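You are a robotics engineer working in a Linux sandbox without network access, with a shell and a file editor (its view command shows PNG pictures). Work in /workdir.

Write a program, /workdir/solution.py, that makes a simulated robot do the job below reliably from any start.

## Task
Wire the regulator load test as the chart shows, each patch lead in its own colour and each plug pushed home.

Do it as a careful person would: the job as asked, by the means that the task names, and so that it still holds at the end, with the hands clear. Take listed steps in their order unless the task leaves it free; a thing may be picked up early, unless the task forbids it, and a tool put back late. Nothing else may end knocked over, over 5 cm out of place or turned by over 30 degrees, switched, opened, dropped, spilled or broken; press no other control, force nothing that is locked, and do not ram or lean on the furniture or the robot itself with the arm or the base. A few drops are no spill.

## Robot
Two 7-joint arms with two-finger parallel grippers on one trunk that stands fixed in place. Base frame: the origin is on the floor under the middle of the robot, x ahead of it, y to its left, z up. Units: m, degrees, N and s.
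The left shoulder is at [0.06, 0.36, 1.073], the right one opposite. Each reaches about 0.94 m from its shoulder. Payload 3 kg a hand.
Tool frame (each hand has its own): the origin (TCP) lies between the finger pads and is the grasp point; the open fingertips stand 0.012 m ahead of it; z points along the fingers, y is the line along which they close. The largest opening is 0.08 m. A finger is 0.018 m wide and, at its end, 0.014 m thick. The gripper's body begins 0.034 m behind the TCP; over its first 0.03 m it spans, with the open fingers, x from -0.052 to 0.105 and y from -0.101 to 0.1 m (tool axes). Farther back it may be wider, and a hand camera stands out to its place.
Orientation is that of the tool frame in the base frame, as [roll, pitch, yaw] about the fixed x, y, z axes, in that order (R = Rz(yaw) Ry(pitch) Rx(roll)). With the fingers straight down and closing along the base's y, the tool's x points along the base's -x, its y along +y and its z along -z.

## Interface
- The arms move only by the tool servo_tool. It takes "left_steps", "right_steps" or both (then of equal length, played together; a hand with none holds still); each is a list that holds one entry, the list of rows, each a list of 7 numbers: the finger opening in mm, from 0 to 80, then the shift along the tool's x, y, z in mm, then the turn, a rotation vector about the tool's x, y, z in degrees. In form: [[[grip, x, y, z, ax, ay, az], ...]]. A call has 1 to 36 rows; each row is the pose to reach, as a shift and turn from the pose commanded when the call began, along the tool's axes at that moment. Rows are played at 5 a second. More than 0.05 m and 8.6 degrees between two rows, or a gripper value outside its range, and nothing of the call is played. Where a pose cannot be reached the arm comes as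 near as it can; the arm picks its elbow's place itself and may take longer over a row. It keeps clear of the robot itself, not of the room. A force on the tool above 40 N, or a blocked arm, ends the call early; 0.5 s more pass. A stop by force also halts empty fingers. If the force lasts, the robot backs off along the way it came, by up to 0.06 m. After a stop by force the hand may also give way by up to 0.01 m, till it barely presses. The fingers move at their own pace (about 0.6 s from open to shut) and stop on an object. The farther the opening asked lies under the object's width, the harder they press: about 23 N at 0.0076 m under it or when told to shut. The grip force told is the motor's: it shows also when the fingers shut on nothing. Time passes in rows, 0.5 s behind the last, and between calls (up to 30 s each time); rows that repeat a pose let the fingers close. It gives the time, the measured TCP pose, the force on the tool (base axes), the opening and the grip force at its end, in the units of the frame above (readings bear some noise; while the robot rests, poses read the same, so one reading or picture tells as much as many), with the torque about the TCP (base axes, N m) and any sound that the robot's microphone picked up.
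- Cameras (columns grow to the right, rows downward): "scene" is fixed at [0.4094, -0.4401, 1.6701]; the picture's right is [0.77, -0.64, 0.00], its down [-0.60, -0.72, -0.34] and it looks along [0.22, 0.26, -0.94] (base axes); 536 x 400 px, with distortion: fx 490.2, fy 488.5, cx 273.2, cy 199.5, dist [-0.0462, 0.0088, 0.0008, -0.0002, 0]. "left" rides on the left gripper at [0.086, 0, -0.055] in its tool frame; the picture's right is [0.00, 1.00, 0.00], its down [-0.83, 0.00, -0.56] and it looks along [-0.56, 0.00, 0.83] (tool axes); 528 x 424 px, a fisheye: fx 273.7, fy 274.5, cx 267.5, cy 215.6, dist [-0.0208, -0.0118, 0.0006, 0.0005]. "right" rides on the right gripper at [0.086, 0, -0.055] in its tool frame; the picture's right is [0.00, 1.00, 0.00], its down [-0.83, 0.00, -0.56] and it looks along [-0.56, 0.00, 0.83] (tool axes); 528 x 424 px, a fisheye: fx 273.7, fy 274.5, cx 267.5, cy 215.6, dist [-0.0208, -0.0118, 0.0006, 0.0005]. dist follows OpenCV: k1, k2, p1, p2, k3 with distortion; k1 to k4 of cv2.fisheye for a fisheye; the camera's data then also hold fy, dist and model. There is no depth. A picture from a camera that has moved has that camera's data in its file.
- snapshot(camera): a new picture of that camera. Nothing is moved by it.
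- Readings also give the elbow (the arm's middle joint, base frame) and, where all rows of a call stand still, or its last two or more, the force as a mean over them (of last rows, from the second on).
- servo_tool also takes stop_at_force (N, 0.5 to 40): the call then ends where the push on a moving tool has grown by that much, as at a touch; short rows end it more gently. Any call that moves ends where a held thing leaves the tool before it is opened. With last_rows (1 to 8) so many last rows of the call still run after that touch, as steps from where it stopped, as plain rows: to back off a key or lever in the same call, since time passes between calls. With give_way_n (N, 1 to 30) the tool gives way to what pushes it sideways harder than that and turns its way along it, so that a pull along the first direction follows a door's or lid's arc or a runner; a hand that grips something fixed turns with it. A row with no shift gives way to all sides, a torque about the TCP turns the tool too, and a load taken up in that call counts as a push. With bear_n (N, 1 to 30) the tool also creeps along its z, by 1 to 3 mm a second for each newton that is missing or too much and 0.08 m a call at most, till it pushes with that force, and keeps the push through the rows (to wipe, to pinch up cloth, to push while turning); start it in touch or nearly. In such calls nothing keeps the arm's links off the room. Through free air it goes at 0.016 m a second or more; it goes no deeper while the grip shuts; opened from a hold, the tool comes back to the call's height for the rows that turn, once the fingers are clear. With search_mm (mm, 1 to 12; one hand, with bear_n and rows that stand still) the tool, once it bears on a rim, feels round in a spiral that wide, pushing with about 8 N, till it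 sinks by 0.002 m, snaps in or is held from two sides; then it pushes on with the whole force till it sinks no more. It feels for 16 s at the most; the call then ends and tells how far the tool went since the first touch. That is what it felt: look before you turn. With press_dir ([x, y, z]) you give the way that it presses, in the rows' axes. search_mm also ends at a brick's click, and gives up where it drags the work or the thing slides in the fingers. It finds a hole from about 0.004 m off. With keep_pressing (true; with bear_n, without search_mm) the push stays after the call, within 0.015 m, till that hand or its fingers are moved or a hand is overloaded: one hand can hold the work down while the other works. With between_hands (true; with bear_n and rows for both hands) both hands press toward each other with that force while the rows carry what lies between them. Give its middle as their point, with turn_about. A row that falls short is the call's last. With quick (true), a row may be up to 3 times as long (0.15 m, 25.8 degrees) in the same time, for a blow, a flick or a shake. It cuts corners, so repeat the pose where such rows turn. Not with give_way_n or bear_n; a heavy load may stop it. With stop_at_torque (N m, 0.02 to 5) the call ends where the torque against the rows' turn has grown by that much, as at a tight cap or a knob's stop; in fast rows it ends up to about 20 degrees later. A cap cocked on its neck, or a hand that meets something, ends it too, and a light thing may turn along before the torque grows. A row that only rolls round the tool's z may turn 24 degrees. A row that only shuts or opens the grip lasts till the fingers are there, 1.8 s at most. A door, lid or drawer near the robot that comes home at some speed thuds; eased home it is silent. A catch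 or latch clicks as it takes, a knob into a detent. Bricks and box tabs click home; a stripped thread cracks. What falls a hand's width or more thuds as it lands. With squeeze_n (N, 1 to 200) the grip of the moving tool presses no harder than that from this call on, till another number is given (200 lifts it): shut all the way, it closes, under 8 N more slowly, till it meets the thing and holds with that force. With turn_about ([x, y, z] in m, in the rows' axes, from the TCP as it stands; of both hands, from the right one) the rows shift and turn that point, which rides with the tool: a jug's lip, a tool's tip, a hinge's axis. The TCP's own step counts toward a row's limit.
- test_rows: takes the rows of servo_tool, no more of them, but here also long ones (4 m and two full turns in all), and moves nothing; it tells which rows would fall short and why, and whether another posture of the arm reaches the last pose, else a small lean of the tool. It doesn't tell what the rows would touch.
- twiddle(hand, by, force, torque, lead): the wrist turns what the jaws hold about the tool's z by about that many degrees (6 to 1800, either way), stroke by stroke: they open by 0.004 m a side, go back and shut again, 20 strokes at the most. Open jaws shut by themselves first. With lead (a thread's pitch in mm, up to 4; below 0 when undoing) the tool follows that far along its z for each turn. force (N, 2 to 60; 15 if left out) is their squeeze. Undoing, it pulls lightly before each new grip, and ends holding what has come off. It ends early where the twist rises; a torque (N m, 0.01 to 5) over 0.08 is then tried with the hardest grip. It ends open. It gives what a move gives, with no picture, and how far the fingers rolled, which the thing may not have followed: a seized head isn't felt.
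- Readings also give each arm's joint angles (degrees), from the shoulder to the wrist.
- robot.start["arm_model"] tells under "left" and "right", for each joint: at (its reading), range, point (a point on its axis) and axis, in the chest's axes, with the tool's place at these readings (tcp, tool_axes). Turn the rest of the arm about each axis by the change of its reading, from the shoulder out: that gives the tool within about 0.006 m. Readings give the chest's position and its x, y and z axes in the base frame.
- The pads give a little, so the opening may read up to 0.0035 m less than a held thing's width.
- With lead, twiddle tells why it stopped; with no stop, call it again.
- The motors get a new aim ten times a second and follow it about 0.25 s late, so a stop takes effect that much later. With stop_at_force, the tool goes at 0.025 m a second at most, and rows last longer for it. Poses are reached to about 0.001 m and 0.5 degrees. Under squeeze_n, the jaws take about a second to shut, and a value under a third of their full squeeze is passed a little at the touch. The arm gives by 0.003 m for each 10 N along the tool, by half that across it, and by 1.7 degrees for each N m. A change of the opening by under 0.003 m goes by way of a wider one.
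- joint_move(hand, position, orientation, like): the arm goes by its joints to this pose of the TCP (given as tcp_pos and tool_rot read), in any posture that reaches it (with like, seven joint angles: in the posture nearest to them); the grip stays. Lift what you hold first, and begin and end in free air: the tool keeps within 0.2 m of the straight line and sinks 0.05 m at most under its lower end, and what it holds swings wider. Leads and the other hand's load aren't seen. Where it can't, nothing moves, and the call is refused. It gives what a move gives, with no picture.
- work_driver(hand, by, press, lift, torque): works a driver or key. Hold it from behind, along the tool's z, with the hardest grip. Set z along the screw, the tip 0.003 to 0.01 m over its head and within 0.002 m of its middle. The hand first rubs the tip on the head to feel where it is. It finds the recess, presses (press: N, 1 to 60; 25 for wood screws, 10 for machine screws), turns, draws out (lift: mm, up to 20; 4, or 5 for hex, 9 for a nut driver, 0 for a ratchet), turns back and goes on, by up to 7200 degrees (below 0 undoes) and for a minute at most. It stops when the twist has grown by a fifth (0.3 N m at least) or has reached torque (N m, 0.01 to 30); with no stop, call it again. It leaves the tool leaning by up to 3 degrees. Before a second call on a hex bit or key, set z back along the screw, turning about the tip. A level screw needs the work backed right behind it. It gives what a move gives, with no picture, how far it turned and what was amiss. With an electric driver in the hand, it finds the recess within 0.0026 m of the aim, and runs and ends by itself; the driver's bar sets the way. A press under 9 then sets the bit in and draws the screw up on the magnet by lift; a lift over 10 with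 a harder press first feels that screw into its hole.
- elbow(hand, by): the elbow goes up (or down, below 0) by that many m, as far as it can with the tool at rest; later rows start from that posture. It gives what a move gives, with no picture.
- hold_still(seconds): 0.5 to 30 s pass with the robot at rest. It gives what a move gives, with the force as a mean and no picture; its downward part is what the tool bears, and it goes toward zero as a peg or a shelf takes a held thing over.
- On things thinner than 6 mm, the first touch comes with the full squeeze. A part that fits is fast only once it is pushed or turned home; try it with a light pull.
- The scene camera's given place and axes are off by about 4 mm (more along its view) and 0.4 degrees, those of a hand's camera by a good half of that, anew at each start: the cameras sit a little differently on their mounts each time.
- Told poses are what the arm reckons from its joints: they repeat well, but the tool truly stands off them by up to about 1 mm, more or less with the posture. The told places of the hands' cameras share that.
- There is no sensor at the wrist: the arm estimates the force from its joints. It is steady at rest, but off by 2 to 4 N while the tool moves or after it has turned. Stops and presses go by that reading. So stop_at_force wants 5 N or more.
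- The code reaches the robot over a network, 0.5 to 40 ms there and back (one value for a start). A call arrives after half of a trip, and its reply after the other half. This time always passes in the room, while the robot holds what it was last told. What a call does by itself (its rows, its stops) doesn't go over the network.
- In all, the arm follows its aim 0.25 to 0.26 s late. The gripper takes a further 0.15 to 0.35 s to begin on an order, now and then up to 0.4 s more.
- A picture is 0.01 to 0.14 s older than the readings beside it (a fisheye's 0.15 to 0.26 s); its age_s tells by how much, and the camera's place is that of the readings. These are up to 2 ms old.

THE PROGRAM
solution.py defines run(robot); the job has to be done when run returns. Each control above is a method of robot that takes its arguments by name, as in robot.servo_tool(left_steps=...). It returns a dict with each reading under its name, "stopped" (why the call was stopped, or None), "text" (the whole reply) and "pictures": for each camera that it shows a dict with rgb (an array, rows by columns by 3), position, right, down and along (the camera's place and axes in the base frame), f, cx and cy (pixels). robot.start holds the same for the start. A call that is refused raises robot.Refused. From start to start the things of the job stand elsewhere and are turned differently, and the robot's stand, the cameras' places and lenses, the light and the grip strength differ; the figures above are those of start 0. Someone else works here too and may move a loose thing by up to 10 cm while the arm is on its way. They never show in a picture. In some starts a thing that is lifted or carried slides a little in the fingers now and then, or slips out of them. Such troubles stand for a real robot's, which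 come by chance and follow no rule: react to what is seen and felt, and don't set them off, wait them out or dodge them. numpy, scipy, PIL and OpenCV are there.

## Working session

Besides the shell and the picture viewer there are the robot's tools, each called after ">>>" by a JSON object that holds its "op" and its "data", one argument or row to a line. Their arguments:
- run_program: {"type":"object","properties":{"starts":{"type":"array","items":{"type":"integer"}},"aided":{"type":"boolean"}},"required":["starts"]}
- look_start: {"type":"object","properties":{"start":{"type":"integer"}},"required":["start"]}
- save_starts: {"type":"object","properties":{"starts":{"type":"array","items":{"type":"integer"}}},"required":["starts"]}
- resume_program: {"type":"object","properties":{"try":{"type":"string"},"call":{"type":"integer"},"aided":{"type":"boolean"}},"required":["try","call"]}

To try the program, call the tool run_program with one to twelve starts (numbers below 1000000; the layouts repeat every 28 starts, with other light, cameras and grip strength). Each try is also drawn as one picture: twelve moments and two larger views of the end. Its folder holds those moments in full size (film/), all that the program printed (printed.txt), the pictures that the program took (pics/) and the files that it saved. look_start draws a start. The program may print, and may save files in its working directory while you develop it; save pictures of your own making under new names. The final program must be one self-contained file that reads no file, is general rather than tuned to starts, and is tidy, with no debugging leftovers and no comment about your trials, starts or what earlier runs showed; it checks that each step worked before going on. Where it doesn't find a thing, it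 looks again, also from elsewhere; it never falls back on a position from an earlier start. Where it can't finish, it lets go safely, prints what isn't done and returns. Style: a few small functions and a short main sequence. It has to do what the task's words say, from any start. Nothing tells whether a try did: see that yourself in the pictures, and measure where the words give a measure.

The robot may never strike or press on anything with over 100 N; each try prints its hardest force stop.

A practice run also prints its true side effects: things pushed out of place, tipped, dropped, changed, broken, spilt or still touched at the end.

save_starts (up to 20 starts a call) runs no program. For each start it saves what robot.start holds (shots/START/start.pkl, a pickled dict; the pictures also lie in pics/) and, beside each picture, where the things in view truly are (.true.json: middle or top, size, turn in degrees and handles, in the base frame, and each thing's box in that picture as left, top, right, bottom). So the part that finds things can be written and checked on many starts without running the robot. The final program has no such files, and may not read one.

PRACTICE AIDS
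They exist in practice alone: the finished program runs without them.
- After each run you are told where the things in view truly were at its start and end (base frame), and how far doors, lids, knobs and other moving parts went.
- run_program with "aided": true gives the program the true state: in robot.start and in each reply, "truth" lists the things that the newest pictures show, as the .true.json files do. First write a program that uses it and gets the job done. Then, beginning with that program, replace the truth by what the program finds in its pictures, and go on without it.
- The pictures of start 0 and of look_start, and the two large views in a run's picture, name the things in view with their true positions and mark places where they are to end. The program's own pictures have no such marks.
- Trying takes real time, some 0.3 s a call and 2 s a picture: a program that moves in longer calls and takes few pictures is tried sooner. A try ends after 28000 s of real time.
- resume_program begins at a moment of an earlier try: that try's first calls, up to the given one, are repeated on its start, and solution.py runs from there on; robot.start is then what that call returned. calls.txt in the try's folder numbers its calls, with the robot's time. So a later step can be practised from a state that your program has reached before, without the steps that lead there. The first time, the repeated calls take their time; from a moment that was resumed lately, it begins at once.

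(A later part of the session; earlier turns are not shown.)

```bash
    width = cv2.GaussianBlur(cv2.distanceTransform(mask, cv2.DIST_L2, 5), (0, 0), 1) * CELL
    while width.max() > 0.0035:
        row, col = np.unravel_index(width.argmax(), width.shape)
        cv2.circle(width, (int(col), int(row)), 6, 0, -1)
        yield plane[row, col]


def find_plugs(views, colour, bench, anywhere=False):
    """The loose plugs of a colour, likeliest first; on and behind the rig only if `anywhere`."""
    ways = np.array(list(product(range(0, 360, 15), (0, 20, 45, 70))))
    guesses = []
    for view in views:
        for spot in blobs(view, colour, bench.plane):
            if not anywhere and not bench.in_front(spot):
                continue
            ray = (view.pos - spot) / (view.pos - spot)[2]
            places = spot + np.arange(0.002, 0.06 if anywhere else 0.025, 0.005)[:, None] * ray
            places = places[places[:, 2] > bench.lookup(bench.solid, places)]
            if len(places):
                params = np.array([np.r_[place, 0, 0] for place in places])[:, None] + np.pad(ways, [(0, 0), (3, 0)])
                params = params.reshape(-1, 5)
                scores = plausible(views, colour, params)
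                guesses.append((scores.max(), lying(params[scores.argmax()])))
    found = []
    for score, guess in sorted(guesses, key=lambda item: -item[0])[:12]:
        if score > 0.25 and all(np.linalg.norm(middle(guess) - middle(p)) > 0.008 or guess.axis @ p.axis < 0.8 for _, p in found):
            plug, scores = fit_plug(views, colour, guess, 0.003)
            found.append((np.nansum(scores) / (np.isfinite(scores).sum() + 0.05), plug))
    plugs = []
    for score, plug in sorted(found, key=lambda item: -item[0]):
        print("  cand", colour, round(score, 2), middle(plug).round(4), yaw_pitch(plug.axis).round(1))  # DEV
        if score > 0.5 and all(np.linalg.norm(middle(plug) - middle(p)) > 0.0105 for p in plugs + bench.seated()):
            plugs.append(plug)
    return plugs[:len(bench.vacant(colour))]


def fit_held(view, colour, hand, held):
    """The plug in the fingers as the picture shows it, in the tool frame."""
    def in_tool(params):
        angle = np.radians(lean(held) + params[..., 2])
        axis = np.stack([np.sin(angle), 0 * angle, np.cos(angle)], -1)
        shift = params[..., :1] * held.axis + params[..., 1:2] * np.cross(held.axis, [0, 1, 0])
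        return Plug(held.tip + 0.032 * (axis - held.axis) + shift + params[..., 3:] * [0, 1, 0], axis)

    def score(params):
        tip, axis = in_tool(params)
        slide = np.sum((params / [0.002, 0.001, 2, 0.002]) ** 2, 1)
        return (over_views(sharpness, [view], colour, Plug(hand.pos + tip @ hand.rot.T, axis @ hand.rot.T))
                - 0.004 * np.log1p(slide))

    fits = np.array([climb(score, np.zeros(4), spread, 10, count) for spread, count
                     in (([0.001, 0.001, 2, 0.0005], 300), ([0.004, 0.003, 15, 0.0005], 1500))])
    best = fits[score(fits).argmax()]
    print("  held fit", (fits * [1000, 1000, 1, 1000]).round(1).tolist(), score(fits).round(3))  # DEV
    return in_tool(best * [1, 1, 1, 0])


# ---------------------------------------------------------------- the bench

class Bench:
    """The rig's place, what is plugged in, and maps of heights round it (x back, y left)."""

    CORNER = np.array([-0.40, -0.52])

    def __init__(self, x, y, yaw):
        self.origin, self.yaw, self.rot = np.array([x, y, 0.0]), yaw, turn("z", yaw)
        self.plugged = set()
        cells = lattice(np.arange(self.CORNER[0], 0.3, CELL), np.arange(self.CORNER[1], 0.6, CELL), TABLE + 0.004)
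        self.plane = self.world(cells[:, :, 0])
        self.x, self.y = cells[:, :, 0, 0], cells[:, :, 0, 1]
        self.solid = np.full(self.x.shape, TABLE)
        for front, back, half, top in ((-0.033, 0.083, 0.25, TABLE + 0.008), (-0.02, 0.07, 0.236, PANEL)):
            self.solid[(self.x > front) & (self.x < back) & (np.abs(self.y) < half)] = top
        self.clutter = {colour: np.zeros(self.x.shape) for colour in CHART}

    def world(self, points):
        return np.asarray(points) @ self.rot.T + self.origin

    def local(self, points):
        return (points - self.origin) @ self.rot

    def socket(self, name):
        return self.world([0, SOCKETS[name], PANEL])

    def vacant(self, colour):
        return [name for name in CHART[colour] if name not in self.plugged]

    def seated(self):
        return [Plug(self.socket(name) - PIN * UP, -UP) for name in self.plugged]

    def in_front(self, point):
        x, y, _ = self.local(point)
        return x > FRONT_EDGE - 0.01 and y > RIGHT_EDGE - 0.01 and (x < -0.025 or abs(y) > 0.28 and x < 0.05)

    def lookup(self, heights, points):
        cell = np.rint((self.local(points)[..., :2] - self.CORNER) / CELL).astype(int)
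        cell = np.clip(cell, 0, np.array(heights.shape) - 1)
        return heights[cell[..., 0], cell[..., 1]]

    def obstacles(self):
        """Heights that the hand has to stay over: rig, seated plugs, chart and wall, with margins."""
        heights = np.where(self.solid > TABLE, self.solid + 0.003, 0)
        heights[(np.abs(self.x - 0.042) < 0.015) & (np.abs(self.y + 0.05) < 0.047)] = PANEL + 0.02
        for name in self.plugged:
            heights[np.hypot(self.x, self.y - SOCKETS[name]) < 0.01] = PANEL + 0.05
        heights = np.where(self.x > 0.08, PANEL + 2 * (self.x - 0.08), heights)
        heights[self.y < WALL + 0.01] = 2
        return cv2.dilate(heights, disc(0.008))

    def note_clutter(self, views):
        """Maps the plugs and leads on the table, as far as the views show it."""
        for colour, heights in self.clutter.items():
            least = np.fmin.reduce([patches(view, colour, self.plane) for view in views])
            mask = ((least > 0.5) & (self.solid == TABLE)).astype(np.uint8)
            thick = cv2.morphologyEx(mask, cv2.MORPH_OPEN, disc(0.009))
            seen = np.isfinite(least)
            heights[seen] = (mask * (TABLE + 0.004) + thick * 0.008)[seen]

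    def clutter_round(self, colour, plug):
        """The clutter without that plug and the start of its lead."""
        offset = (self.plane - plug.tip)[..., :2]
        back = np.clip(-offset @ unit(plug.axis[:2]), 0, LENGTH)[..., None]
        away = np.linalg.norm(offset + back * unit(plug.axis[:2]), axis=-1)
        return np.max([heights * (away > (0.011 if name in (colour, "black") else 0))
                       for name, heights in self.clutter.items()], 0)


def rig_pattern(yaw, cell):
    """The red, yellow, green and blue of the rig's top, seen from above."""
    points = lattice(np.arange(-34, 35) * cell, np.arange(-85, 86) * cell, 0.0)[:, :, 0] @ turn("z", yaw)
    x, y = points[..., 0], points[..., 1]
    rings = sum(np.hypot(x, y - SOCKETS[name]) < 0.008 for name in RED_SOCKETS)
    boxes = [(np.abs(x - 0.025) < 0.045) & (np.abs(y - mid) < half)
             for mid, half in ((0.19, 0.045), (-0.05, 0.08), (0.09, 0.045))]
    pattern = np.dstack([10 * rings] + boxes).astype(np.float32)
    return pattern - pattern.mean((0, 1))


def spot_rig(views, cell=0.003):
    """The bench, to a few mm, from the colours of the instruments."""
    plane = lattice(np.arange(0.4, 1.05, cell), np.arange(-0.8, 0.4, cell), PANEL)[:, :, 0]
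    seen = sum(np.nan_to_num(view.sample(np.dstack([view.colour[name] for name in ("red", "yellow", "green", "blue")]), plane))
               for view in views)
    matches = {yaw: cv2.matchTemplate(seen, rig_pattern(yaw, cell), cv2.TM_CCORR) for yaw in range(-12, 13)}
    yaw = max(matches, key=lambda key: matches[key].max())
    row, col = np.unravel_index(matches[yaw].argmax(), matches[yaw].shape)
    return Bench(*plane[row + 34, col + 85, :2], yaw)


def spot_ring(view, near):
    """The pixel at the middle of the red socket near that point, or None."""
    steps = np.arange(-100, 101) * 0.00025
    plane = lattice(steps, steps, 0.0)[:, :, 0]
    radius = np.linalg.norm(plane[56:-56, 56:-56], axis=-1)
    ring = cv2.GaussianBlur(((radius > 0.0033) & (radius < 0.0082)).astype(np.float32), (0, 0), 2)
    red = view.sample(view.colour["red"], near + plane)
    if np.isnan(red).any() or red.max() < 0.3:
        return None
    match = cv2.matchTemplate(red, ring - ring.mean(), cv2.TM_CCORR)
    row, col = np.unravel_index(match.argmax(), match.shape)
    if np.corrcoef(red[row:row + 89, col:col + 89].ravel(), ring.ravel())[0, 1] > 0.85:
        return np.array(view.project(near + plane[row + 44, col + 44]))
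    return None


def calibrate(views, rough):
    """The bench and the camera's mount that fit the red sockets in all views, or None."""
    marks = [(view, SOCKETS[name], spot_ring(view, rough.socket(name))) for view in views for name in RED_SOCKETS]
    marks = [mark for mark in marks if mark[2] is not None]
    if len(marks) < 10:
        return None

    def misfit(p):
        for view in views:
            view.remount(p[4:] / 1000)
        origin, left = np.r_[rough.origin[:2], PANEL] + p[:3] / 1000, turn("z", rough.yaw + p[3] / 5)[:, 1]
        errors = [view.project(origin + y * left) - pixel for view, y, pixel in marks]
        return np.r_[np.ravel(errors) / 0.6, p[2] / 0.4, p[4:7] / 1.5, p[7:] / 4]

    fit = least_squares(lambda p: misfit(p - 100), np.full(10, 100.0), loss="soft_l1", diff_step=1e-3)
    p = fit.x - 100
    print("calib", len(marks), p.round(2), np.sqrt(np.mean(fit.fun ** 2)).round(2), rough.origin[:2] + p[:2] / 1000)  # DEV
    return Bench(*(rough.origin[:2] + p[:2] / 1000), rough.yaw + p[3] / 5), p[4:] / 1000


# ---------------------------------------------------------------- the hand

class Hand:
    """One arm: its latest readings, straight moves and its camera."""

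    def __init__(self, robot, side):
        self.robot, self.side, self.grip, self.mount, self.heard = robot, side, 80, np.zeros(6), ""
        self.read(robot.start)

    def read(self, reply):
        self.pos = np.array(reply[self.side + "_tcp_pos"])
        self.rot = turn("xyz", reply[self.side + "_tool_rot"])
        self.gap = reply[self.side + "_finger_gap"]
        self.heard += " " + str(reply.get("heard", ""))
        return reply["stopped"]

    def row(self, pos, rot):
        """The shift (mm) and turn (degrees) from here to a pose."""
        return np.r_[(pos - self.pos) @ self.rot * 1000, Rotation.from_matrix(self.rot.T @ rot).as_rotvec(degrees=True)]

    def steps(self, rows):
        return {self.side + "_steps": [[[float(self.grip), *map(float, row)] for row in rows]]}

    def play(self, rows, **options):
        return self.read(self.robot.servo_tool(**self.steps(rows), **options))

    def move(self, pos, rot=None, grip=None, step=40, **options):
        """Goes straight to a pose by `step` mm a row; tells why it stopped early, if it did."""
        self.grip = self.grip if grip is None else grip
        row = self.row(pos, self.rot if rot is None else rot)
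        count = min(int(max(np.linalg.norm(row[:3]) / step, np.linalg.norm(row[3:]) / 8)) + 1, 36)
        return self.play([row * (k + 1) / count for k in range(count)], **options)

    def set_grip(self, grip):
        self.grip = grip
        self.play(np.zeros((2, 6)))

    def press(self, force, search):
        """Bears down, feeling round for a hole."""
        self.play(np.zeros((2, 6)), bear_n=force, search_mm=search, press_dir=(-UP @ self.rot).tolist())

    def reaches(self, *poses):
        reply = self.robot.test_rows(**self.steps([self.row(*pose) for pose in poses]))
        return "fall short" not in reply["text"]

    def raise_elbow(self):
        self.read(self.robot.elbow(hand=self.side, by=0.1))

    def rise(self, height):
        if self.pos[2] < height - 0.005:
            self.move(np.r_[self.pos[:2], height], step=25)

    def holds(self):
        return 0.009 < self.gap < 0.0135

    def look(self):
        return View(self.robot.snapshot(camera=self.side)["pictures"][self.side], self.mount)


def look_from(hand, bench, x, y, z, yaw=0, tilt=15):
    """A view with the open hand at this pose of the bench's frame, or nearer if that is too far."""
    pos, rot = bench.world([x, y, z]), attitude(bench.yaw + yaw, tilt)
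    while not in_reach(pos, rot):
        pos[:2] += 0.01 * unit((SHOULDER - pos)[:2])
    hand.move(pos, rot, grip=80)
    return hand.look()


def survey(robot, hand):
    """Finds the rig and calibrates the hand's camera on it; gives the bench and views of the table."""
    views = [View(picture) for picture in robot.start["pictures"].values()]
    for y in (-0.2, -0.4, 0.0):
        rough = spot_rig(views)
        views = [look_from(hand, rough, *pose) for pose in (
            (-0.14, -0.2, 0.95), (-0.14, 0, 0.95), (-0.14, 0.2, 0.95), (-0.05, 0.13, 0.89, 0, -35),
            (-0.06, 0.06, 0.89, -35, 0), (-0.06, -0.1, 0.89, 35, 0), (-0.05, -0.1, 0.89, 0, -35))]
        fit = calibrate(views, rough)
        if fit:
            bench, hand.mount = fit
            return bench, views[:3]
        hand.move(np.array([0.55, y, 1.08]), attitude(0, 0))
        views = [hand.look(), View(robot.snapshot(camera="scene")["pictures"]["scene"])]
    return None, []


def seek(hand, bench, colour, near):
    """Looks for a lead's loose plugs: near a point first, then all over the bench."""
    first = np.clip(bench.local(near)[1], -0.19, 0.25)
    for x, y, z in ((-0.13, first, 0.93), (-0.14, -0.17, 0.97), (-0.14, 0.2, 0.97), (-0.03, first, 0.98), (-0.2, 0, 0.97)):
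        sides = sorted((y - 0.06, y + 0.06), key=lambda side: abs(side - bench.local(hand.pos)[1]))
        views = [look_from(hand, bench, x, side, z) for side in sides]
        bench.note_clutter(views)
        plugs = find_plugs(views, colour, bench) or find_plugs(views, colour, bench, anywhere=True)
        if plugs:
            return plugs
    return []


# ---------------------------------------------------------------- taking and laying down

def in_tool(plug, pos, rot):
    """A plug in the tool frame, once the fingers have shut on it at this pose."""
    axis = unit(plug.axis @ rot * [1, 0, 1])
    return Plug((middle(plug) - pos) @ rot * [1, 0, 1] + 0.029 * axis, axis)


def pluggable(held):
    """Whether a plug that is held so can go home with the fingers clear of the panel."""
    proud = held.tip @ held.axis - PIN - held.axis @ [0.009, 0, 0.012]
    return 20 < lean(held) < LEAN + 6 and 0.0005 < proud < 0.014


def leaning_pose(plug):
    """The pose that takes a plug ready for plugging in."""
    yaw, pitch = yaw_pitch(plug.axis)
    rot = attitude(yaw, 90 - LEAN - pitch)
    pos = plug.tip - 0.035 * plug.axis + 0.007 * np.cross(rot[:, 1], plug.axis)
    pos[..., 2] = np.maximum(pos[..., 2], TABLE + finger_drop(rot))
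    return pos, rot


def crowding(bench, clutter, points):
    """How deep, in mm summed over the points, the hand reaches into plugs and leads."""
    return 1000 * np.maximum(bench.lookup(clutter, points) - points[..., 2], 0).sum(-1)


def grasps(bench, colour, plug, leaning=True):
    """The ways to take a plug, best first; leaning grasps come before those that only shift it."""
    yaw, pitch = yaw_pitch(plug.axis)
    options = []
    if leaning and pitch > -2:
        options += [Grasp(cost, *leaning_pose(plug), gap) for cost, gap in ((0, 22), (0.2, 18))]
    for skew, flip, tilt, back in product((0, -25, 25, -50, 50), (0, 180), (0, 20, -20), (0.029, 0.022, 0.037)):
        rot = attitude(yaw + skew + flip, tilt)
        pos = plug.tip - back * plug.axis - 0.005 * rot[:, 2]
        pos[2] = max(pos[2], TABLE + (0.002 if tilt else 0.0035) + finger_drop(rot))
        cost = 2 + abs(skew) / 25 + flip / 180 + abs(tilt) / 60 + 40 * abs(back - 0.029)
        gap = 20 + 30 * abs(plug.axis @ rot[:, 1])
        options += [Grasp(cost, pos, rot, gap), Grasp(cost + 0.3, pos, rot, gap - 4)]
    obstacles, clutter, free = bench.obstacles(), bench.clutter_round(colour, plug), []
    for cost, pos, rot, gap in options:
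        points = pos + hand_points(gap) @ rot.T
        if (in_reach(pos, rot) and -110 < np.degrees(np.arctan2(-rot[0, 1], rot[1, 1])) < 170
                and np.all(points[:, 2] > bench.lookup(obstacles, points))):
            swept = np.vstack([points, pos + hand_points(14) @ rot.T])
            free.append(Grasp(cost + crowding(bench, clutter, swept) / 12, pos, rot, gap))
    return sorted(free, key=lambda grasp: grasp.cost)


def best_grasp(hand, bench, colour, plug, leaning):
    options = grasps(bench, colour, plug, leaning)[:12]
    return next((g for g in options if hand.reaches((g.pos + 0.06 * UP, g.rot), (g.pos, g.rot))), None)


def look_closely(hand, bench, colour, plug, grasp):
    """Measures a plug from beside and from over its grasp; None if it is no longer there."""
    aside = grasp.rot[:, 1] * np.sign(grasp.rot[:, 1] @ (bench.world([-0.3, -0.1, TABLE]) - grasp.pos))
    hand.move(grasp.pos + 0.06 * aside + 0.085 * UP, grasp.rot, grip=50)
    views = [hand.look()]
    hand.move(grasp.pos + 0.06 * UP, grasp.rot)
    hand.move(grasp.pos + 0.025 * UP, grasp.rot, step=20)
    views.append(hand.look())
    plug, scores = fit_plug(views, colour, plug, 0.003)
    print("  close", colour, scores.round(2), middle(plug).round(4), yaw_pitch(plug.axis).round(1))  # DEV
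    if not np.all(scores > 0.35):
        return None
    yaw, pitch = yaw_pitch(plug.axis)
    if abs(pitch) < 5 and middle(plug)[2] < TABLE + RADIUS + 0.002:
        sight = middle(plug) - views[1].pos
        plug = lying(np.r_[views[1].pos + sight * (TABLE + RADIUS - views[1].pos[2]) / sight[2], yaw, 0])
    return plug


def pick(hand, bench, colour, plug, leaning):
    """Takes a plug; gives its place in the tool frame, or None with the hand open and raised."""
    for _ in range(3):
        grasp = best_grasp(hand, bench, colour, plug, leaning)
        if grasp is None:
            break
        print("  grasp", round(grasp.cost, 2), grasp.pos.round(4), round(grasp.gap), round(lean(in_tool(plug, grasp.pos, grasp.rot))))  # DEV
        row = hand.row(grasp.pos + 0.025 * UP, grasp.rot)
        if np.linalg.norm(row[:3]) < 12 and np.linalg.norm(row[3:]) < 12:
            held = close_on(hand, plug, grasp)
            if held:
                return held
            break
        hand.rise(grasp.pos[2] + 0.085)
        plug = look_closely(hand, bench, colour, plug, grasp)
        if plug is None:
            break
    hand.rise(0.87)
    return None


def close_on(hand, plug, grasp):
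    """Lowers the fingers round a plug, onto the table if they need all its height, and shuts them."""
    touch = grasp.pos[2] - finger_drop(grasp.rot) < TABLE + 0.001
    hand.move(grasp.pos + 0.016 * UP, grasp.rot, grip=grasp.gap, step=4)
    stopped = hand.move(grasp.pos - 0.004 * touch * UP, grasp.rot, step=3, stop_at_force=8)
    short = hand.pos[2] - grasp.pos[2]
    if short > (0.002 if touch else 0.004):
        return None
    hand.set_grip(0)
    if not hand.holds():
        hand.set_grip(grasp.gap)
        return None
    return in_tool(plug, hand.pos - short * UP * bool(touch and stopped), hand.rot)


def clear_places(bench, colour, plug):
    """Places on the table from which a plug can be taken for plugging in, best first."""
    anchors = [bench.socket(name) for name in CHART[colour] if name in bench.plugged]
    obstacles, own = cv2.dilate(bench.obstacles(), disc(0.03)), bench.clutter[colour]
    own[own < TABLE + 0.01] = 0
    clutter = cv2.dilate(bench.clutter_round(colour, plug), disc(0.012))
    spots = bench.world(lattice(np.arange(FRONT_EDGE + 0.05, -0.1, 0.012), np.arange(-0.25, 0.3, 0.012),
                                TABLE + RADIUS).reshape(-1, 3))
    places = []
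    for yaw in bench.yaw + np.array([0, -15, 15, -30, 30, -45, 45]):
        axis = direction(yaw, 0)
        pos, rot = leaning_pose(Plug(spots + 0.029 * axis, axis))
        points = pos[:, None] + hand_points(22) @ rot.T
        bed = spots[:, None] + np.arange(-0.04, 0.03, 0.002)[:, None] * axis - RADIUS * UP
        cost = (np.log1p(crowding(bench, clutter, points) + crowding(bench, clutter, bed)) / 50
                + np.linalg.norm(spots - middle(plug), axis=1) / 2 + abs(yaw - bench.yaw) / 2000)
        fits = in_reach(pos - 0.012 * axis, rot) & np.all(points[..., 2] > bench.lookup(obstacles, points), 1)
        for anchor in anchors:
            lead = (spots - 0.025 * axis - anchor)[:, :2]
            fits &= np.linalg.norm(lead, axis=1) < 0.19
            cost += 0.2 * (1 - unit(lead) @ axis[:2])
        places += [(c, Plug(spot + 0.029 * axis, axis)) for c, spot in zip(cost[fits], spots[fits])]
    return [place for _, place in sorted(places, key=lambda item: item[0])]


def laying_pose(held, place):
    """The pose that lays the held plug on a place, as flat as the hand can."""
    yaw, angle = yaw_pitch(place.axis)[0], lean(held)
    if angle < -20:
        rot = attitude(min(yaw + 180, 170), np.clip(-90 - angle, -20, 45))
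    else:
        rot = attitude(yaw, np.clip(90 - angle, -20, 45))
    plug = Plug(rot @ held.tip, rot @ held.axis)
    pos = middle(place) - middle(plug)
    pos[2] = TABLE + 0.001 + max(-lowest(plug), finger_drop(rot))
    return pos, rot


def lay_down(hand, bench, colour, held, origin):
    """Lays the held plug on a clear place, lets go and rises; gives where it now lies."""
    hand.rise(0.83)
    poses = [laying_pose(held, place) for place in clear_places(bench, colour, origin)[:60:4]]
    pos, rot = next((pose for pose in poses if hand.reaches((pose[0] + 0.05 * UP, pose[1]), pose)),
                    laying_pose(held, origin))
    print("  lay", pos.round(3), Rotation.from_matrix(rot).as_euler("xyz", degrees=True).round())  # DEV
    hand.move(np.r_[pos[:2], hand.pos[2]], rot, step=25)
    hand.move(pos + 0.014 * UP, rot, step=20)
    hand.move(pos, rot, step=4, stop_at_force=8)
    hand.set_grip(22)
    hand.rise(0.87)
    return pos


# ---------------------------------------------------------------- plugging in

def over_socket(bench, name, held, height, before=0.0):
    """The pose that holds the plug upright, its tip this far over and before a socket."""
    rot = attitude(bench.yaw, -min(lean(held), LEAN + 1))
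    return bench.world([-before, SOCKETS[name], PANEL + height]) - rot @ held.tip, rot


def push_home(hand, bench, name, held):
    """Feels the pin into the socket and only then pushes; tells whether the plug snapped home."""
    def depth():
        return PANEL - (hand.pos + hand.rot @ held.tip)[2]

    for height in (0.005, 0.003):
        hand.move(*over_socket(bench, name, held, height), step=5)
    hand.heard = ""
    hand.move(*over_socket(bench, name, held, -0.008), step=2.5, stop_at_force=9)
    print("  depth", round(depth() * 1000, 1))  # DEV
    if -0.003 < depth() < 0.004:
        hand.press(6, 4)
        print("  searched", round(depth() * 1000, 1))  # DEV
    if depth() > 0.004:
        hand.move(hand.pos - (PIN + 0.007 - depth()) * UP, step=2, stop_at_force=24)
        print("  pushed", round(depth() * 1000, 1), hand.heard, ((hand.pos + hand.rot @ held.tip - bench.socket(name)) * 1000).round(1))  # DEV
    return "snap" in hand.heard


def plug_in(hand, bench, colour, name, held):
    """Carries the held plug to its socket and seats it; gives the plug if it is still in the hand."""
    hand.rise(0.82)
    pos, rot = over_socket(bench, name, held, 0.025, 0.13)
    here = bench.local(hand.pos)
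    hand.move(bench.world([min(here[0], -0.12), np.clip(here[1], -0.25, 0.25), 0.84]), attitude(bench.yaw, 10), step=25)
    hand.move(pos, attitude(bench.yaw, -10), step=25)
    hand.move(*over_socket(bench, name, held, 0.015), step=20)
    for _ in range(3):
        if not hand.holds():
            break
        held = fit_held(hand.look(), colour, hand, held)
        if not pluggable(held):
            break
        if not hand.reaches(over_socket(bench, name, held, -PIN)):
            hand.raise_elbow()
        if push_home(hand, bench, name, held):
            bench.plugged.add(name)
            hand.set_grip(20)
            hand.move(hand.pos + bench.rot @ [-0.045, 0, 0.03], step=12)
            break
        hand.move(*over_socket(bench, name, held, 0.015), step=8)
    hand.move(bench.world([-0.11, SOCKETS[name], 0.87]), attitude(bench.yaw, -20), step=25)
    return held if hand.holds() else None


def socket_for(bench, colour, plug, plugs):
    """The left plug of a lead goes to its left socket, so that the lead isn't twisted."""
    vacant = bench.vacant(colour)
    left = np.cross(sum(p.axis for p in plugs), UP)
    return vacant[0] if all(middle(plug) @ left >= middle(p) @ left for p in plugs) else vacant[-1]


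def advance(hand, bench, colour, places, setbacks):
    """Takes one loose plug of a lead and plugs it in or lays it better; tells whether it went in."""
    plugs = seek(hand, bench, colour, places[colour])
    leaning = setbacks % 3 != 2
    ranked = [(options[0].cost, k) for k, plug in enumerate(plugs) if (options := grasps(bench, colour, plug, leaning))]
    print(colour, "ranked", ranked)  # DEV
    if not ranked:
        return False
    plug = plugs[min(ranked)[1]]
    name, places[colour] = socket_for(bench, colour, plug, plugs), middle(plug)
    held = pick(hand, bench, colour, plug, leaning)
    if held and pluggable(held):
        held, places[colour] = plug_in(hand, bench, colour, name, held), bench.socket(name)
    if held:
        places[colour] = lay_down(hand, bench, colour, held, plug)
    print("==", colour, name, name in bench.plugged)  # DEV
    return name in bench.plugged


def wire(hand, bench, views):
    """Works through the leads; one that keeps failing waits till the others have had their turn."""
    bench.note_clutter(views)
    places = {colour: np.mean([middle(plug) for plug in find_plugs(views, colour, bench)] or [bench.origin], 0)
              for colour in CHART}
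    setbacks = Counter()
    while todo := [colour for colour in CHART if bench.vacant(colour) and setbacks[colour] < 4]:
        colour = min(todo, key=lambda lead: setbacks[lead] // 4)
        went_in = advance(hand, bench, colour, places, setbacks[colour])
        setbacks[colour] = 0 if went_in else setbacks[colour] + 1


def run(robot):
    Hand(robot, "left").move(np.array([0.38, 0.5, 1.1]), attitude(0, 0))
    hand = Hand(robot, "right")
    bench, views = survey(robot, hand)
    if bench is None:
        print("Not done: the test rig wasn't found.")
        return
    wire(hand, bench, views)
    look_from(hand, bench, -0.16, 0, 0.95, 0, -15)
    for colour in CHART:
        for name in bench.vacant(colour):
            print(f"Not done: the {colour} lead isn't plugged into {name}.")
E
cat > devtail.py <<'E'


# ---- development logging
import builtins, pickle, time as _time, traceback
_LOG = []
_OUT = open("log.txt", "w")
def print(*a):
    builtins.print(*a, file=_OUT, flush=True)
    if str(a[0]).startswith(("Not done", "SUM")): builtins.print(*a)
class _Proxy:
    def __init__(s, robot):
        s.r = robot; s.start = robot.start; s.Refused = robot.Refused; s.n = 0; s.last = robot.start; s.truth = []
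    def __getattr__(s, name):
        def call(**kw):
            r = getattr(s.r, name)(**kw); s.n += 1
            if "right_tcp_pos" in r:
                s.last = r
                o = {k: v for k, v in kw.items() if "steps" not in k and k != "press_dir"}
                print("    #%d t%.0f" % (s.n, r["time_s"]), name[:5], r["right_tcp_pos"], r["right_tool_rot"], "F", r["right_contact_force"], "gap", r["right_finger_gap"], "q", [round(x) for x in r["right_joint angles"]], o or "", r.get("heard", ""), (r["stopped"] or "")[:90], [l for l in r["text"].split("\n") if "short" in l] or "")
            elif name == "snapshot":
                p = r["pictures"][kw["camera"]]
                s.truth = [t for t in r.get("truth", []) if "plug" in t["name"]]
                _LOG.append(dict(n=s.n, pic={k: v for k, v in p.items() if k != "rgb"}, truth=r.get("truth"), pos=s.last["right_tcp_pos"], rot=s.last["right_tool_rot"], gap=s.last["right_finger_gap"]))
                print("    #%d snap %d" % (s.n, len(_LOG) - 1))
            elif "short" in r["text"]:
                print("    #%d" % s.n, r["text"][:170])
            return r
        return call
def _near(colour, c):
    T = [t for t in _P.truth if t["name"].startswith(colour)]
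    return min(T, key=lambda t: np.linalg.norm(np.array(t["centre"]) - c)) if T else None
def _report(tag, colour, plug):
    c = plug.tip - 0.027 * plug.axis; t = _near(colour, c)
    if t: print("  TRUE", tag, colour, "err", ((c - t["centre"]) * 1000).round(1), "pitch %.1f true %d" % (yaw_pitch(plug.axis)[1], 90 - t["tilt"]), "yaw %.1f true %.0f" % (yaw_pitch(plug.axis)[0], t["yaw"] + 90))
_fit_held, _look_closely, _run, _survey = fit_held, look_closely, run, survey
def fit_held(view, colour, hand, held):
    out = _fit_held(view, colour, hand, held)
    _LOG[-1].update(held=tuple(held), colour=colour)
    for tag, h in (("prior", held), ("held", out)):
        if h: _report(tag, colour, Plug(hand.pos + hand.rot @ h.tip, hand.rot @ h.axis))
    return out
def look_closely(hand, bench, colour, plug, grasp):
    out = _look_closely(hand, bench, colour, plug, grasp)
    _LOG[-1].update(close=tuple(plug), colour=colour)
    _report("far", colour, plug)
    if out: _report("close", colour, out)
    return out
_META = {}
def survey(robot, hand):
    out = _survey(robot, hand)
    _META.update(mount=hand.mount, bench=(*out[0].origin[:2], out[0].yaw))
    return out
def run(robot):
    global _P
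    _P = _Proxy(robot); t0 = _time.process_time()
    try: _run(_P)
    except Exception: print("SUM crash", traceback.format_exc())
    _P.snapshot(camera="scene")
    print("SUM cpu %.0f calls %d pics %d" % (_time.process_time() - t0, _P.n, len(_LOG)))
    pickle.dump((_META, _LOG), open("log.pkl", "wb"))
E
cat > mk.sh <<'E'
cat main.py devtail.py > solution.py
E
cat > t1.py <<'E'
import main as M, numpy as np, json, cv2, time
from tr import *
def pic(f):
    p=json.load(open(f.replace('.png','.json'))); p={k:(np.array(v) if isinstance(v,list) else v) for k,v in p.items()}; p['rgb']=cv2.imread(f)[...,::-1].copy(); return p
t=time.time()
rough=M.spot_rig([M.View(p) for p in start(0)['pictures'].values()]); print(rough.origin,rough.yaw,time.time()-t)
d='runs/004_start0/pics/'
V=[M.View(pic(d+n+'_right.png')) for n in ['004','006','008','020','023','025','027','041']]
b,m=M.calibrate(V,rough); print(time.time()-t)
W=[V[0],V[1],V[2],V[7]]
b.note_clutter(W); print(time.time()-t)
for c in M.CHART:
    ps=M.find_plugs(W,c,b); print(time.time()-t)
    for p in ps: print(c,(p.tip-0.027*p.axis).round(4),[(round(g.cost,2),round(g.gap)) for g in M.grasps(b,c,p)[:3]])
print(time.time()-t)
print([(M.middle(p).round(3),M.yaw_pitch(p.axis)) for p in M.clear_places(b,'yellow',ps[0])[:3]],time.time()-t)
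cv2.imwrite('v/a.png',cv2.resize(np.clip((np.maximum(np.max(list(b.clutter.values()),0),b.obstacles())-0.745)*8000,0,255)[::-1,::-1].astype(np.uint8),None,fx=2,fy=2,interpolation=0))
E
python3 t1.py
```

```text
[ 0.709 -0.281  0.   ] 1 0.6015565395355225
calib 28 [ 5.38  0.14  0.02 -4.36 -0.37 -1.19 -0.3  -0.22  2.   -3.06] 1.1 [ 0.71437851 -0.28085723]
1.2328145503997803
1.6725542545318604
  cand black 0.94 [ 0.5918 -0.276   0.7551] [24.7 -0.4]
  cand black 0.9 [ 0.5732 -0.2357  0.7551] [24.  -0.6]
  cand black 0.87 [0.6036 0.1194 0.7554] [-166.5    0.2]
  cand black 0.87 [0.6037 0.1199 0.7551] [-1.665e+02 -1.000e-01]
  cand black 0.86 [0.6035 0.1159 0.7586] [-153.    14.8]
  cand black 0.83 [0.5827 0.1167 0.755 ] [1.9 0. ]
  cand black 0.73 [ 0.6882 -0.5023  0.7554] [78.9 -1.4]
  cand black 0.68 [0.57   0.1394 0.7581] [-96.5  12.4]
  cand black 0.62 [ 0.4244 -0.2962  0.7737] [68. 50.]
5.367613077163696
black [ 0.5899 -0.2768  0.7551] [(np.float64(2.0), 20), (np.float64(2.28), 20), (np.float64(2.3), 16)]
black [ 0.5714 -0.2365  0.7551] [(np.float64(0.0), 22), (np.float64(0.2), 18), (np.float64(2.0), 20)]
  cand green 0.98 [ 0.4996 -0.1572  0.757 ] [1.8 3.6]
  cand green 0.98 [ 0.4997 -0.1572  0.757 ] [1.7 3.7]
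  cand green 0.95 [ 0.5023 -0.201   0.7562] [3.1 1. ]
  cand green 0.95 [ 0.5023 -0.201   0.7561] [3.1 0.6]
  cand green 0.66 [ 0.5089 -0.1563  0.7573] [-167.6    3.7]
  cand green 0.64 [ 0.5116 -0.1994  0.7561] [-1.685e+02 -1.000e-01]
8.053666591644287
green [ 0.4976 -0.1573  0.7569] [(np.float64(0.0), 22), (np.float64(0.2), 18), (np.float64(2.0), 20)]
green [ 0.5003 -0.2011  0.7561] [(np.float64(0.0), 22), (np.float64(0.2), 18), (np.float64(2.0), 20)]
  cand blue 0.9 [ 0.5977 -0.47    0.755 ] [30.3 -0. ]
  cand blue 0.88 [ 0.6194 -0.5086  0.755 ] [30.3 -0.2]
  cand blue 0.6 [ 0.6065 -0.4657  0.755 ] [-159.8   -0. ]
  cand blue 0.54 [ 0.6264 -0.5037  0.755 ] [-1.418e+02 -1.000e-01]
9.754572868347168
blue [ 0.5959 -0.471   0.755 ] [(np.float64(2.32), 20), (np.float64(2.33), 20), (np.float64(2.5), 20)]
blue [ 0.6177 -0.5096  0.7551] [(np.float64(2.0), 20), (np.float64(2.3), 16), (np.float64(2.32), 20)]
  cand red 0.95 [ 0.4934 -0.3859  0.7568] [-31.7  -3.5]
  cand red 0.95 [ 0.4933 -0.3858  0.7569] [-32.1  -3.9]
  cand red 0.95 [ 0.5145 -0.3485  0.7552] [-29.1   0.9]
  cand red 0.95 [ 0.5145 -0.3485  0.7553] [-29.1   1. ]
  cand red 0.69 [ 0.4968 -0.3877  0.7576] [131.   12.6]
  cand red 0.65 [ 0.4992 -0.3872  0.759 ] [149.8  15. ]
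12.372288703918457
red [ 0.4917 -0.3849  0.7569] [(np.float64(2.0), 20), (np.float64(2.28), 20), (np.float64(2.3), 16)]
red [ 0.5127 -0.3475  0.7552] [(np.float64(0.0), 22), (np.float64(0.2), 18), (np.float64(2.0), 20)]
  cand yellow 0.89 [ 0.6399 -0.0479  0.7558] [-2.3 -3.6]
  cand yellow 0.88 [ 0.6381 -0.0917  0.7557] [-2.1 -2.9]
  cand yellow 0.68 [0.7217 0.1133 0.7557] [-173.9    3.1]
  cand yellow 0.68 [0.6986 0.1157 0.7551] [-5.1 -0.3]
  cand yellow 0.63 [0.6885 0.1224 0.7563] [82.6 -5.8]
14.977246046066284
yellow [ 0.6379 -0.0478  0.7559] [(np.float64(2.0), 20), (np.float64(2.28), 20), (np.float64(2.3), 16)]
yellow [ 0.6361 -0.0916  0.7558] [(np.float64(2.0), 20), (np.float64(2.28), 20), (np.float64(2.3), 16)]
15.197513818740845
[(array([ 0.558, -0.051,  0.756]), array([0.12729346, 0.        ])), (array([ 0.558, -0.039,  0.756]), array([0.12729346, 0.        ])), (array([ 0.558, -0.063,  0.756]), array([0.12729346, 0.        ]))] 15.51323652267456
```

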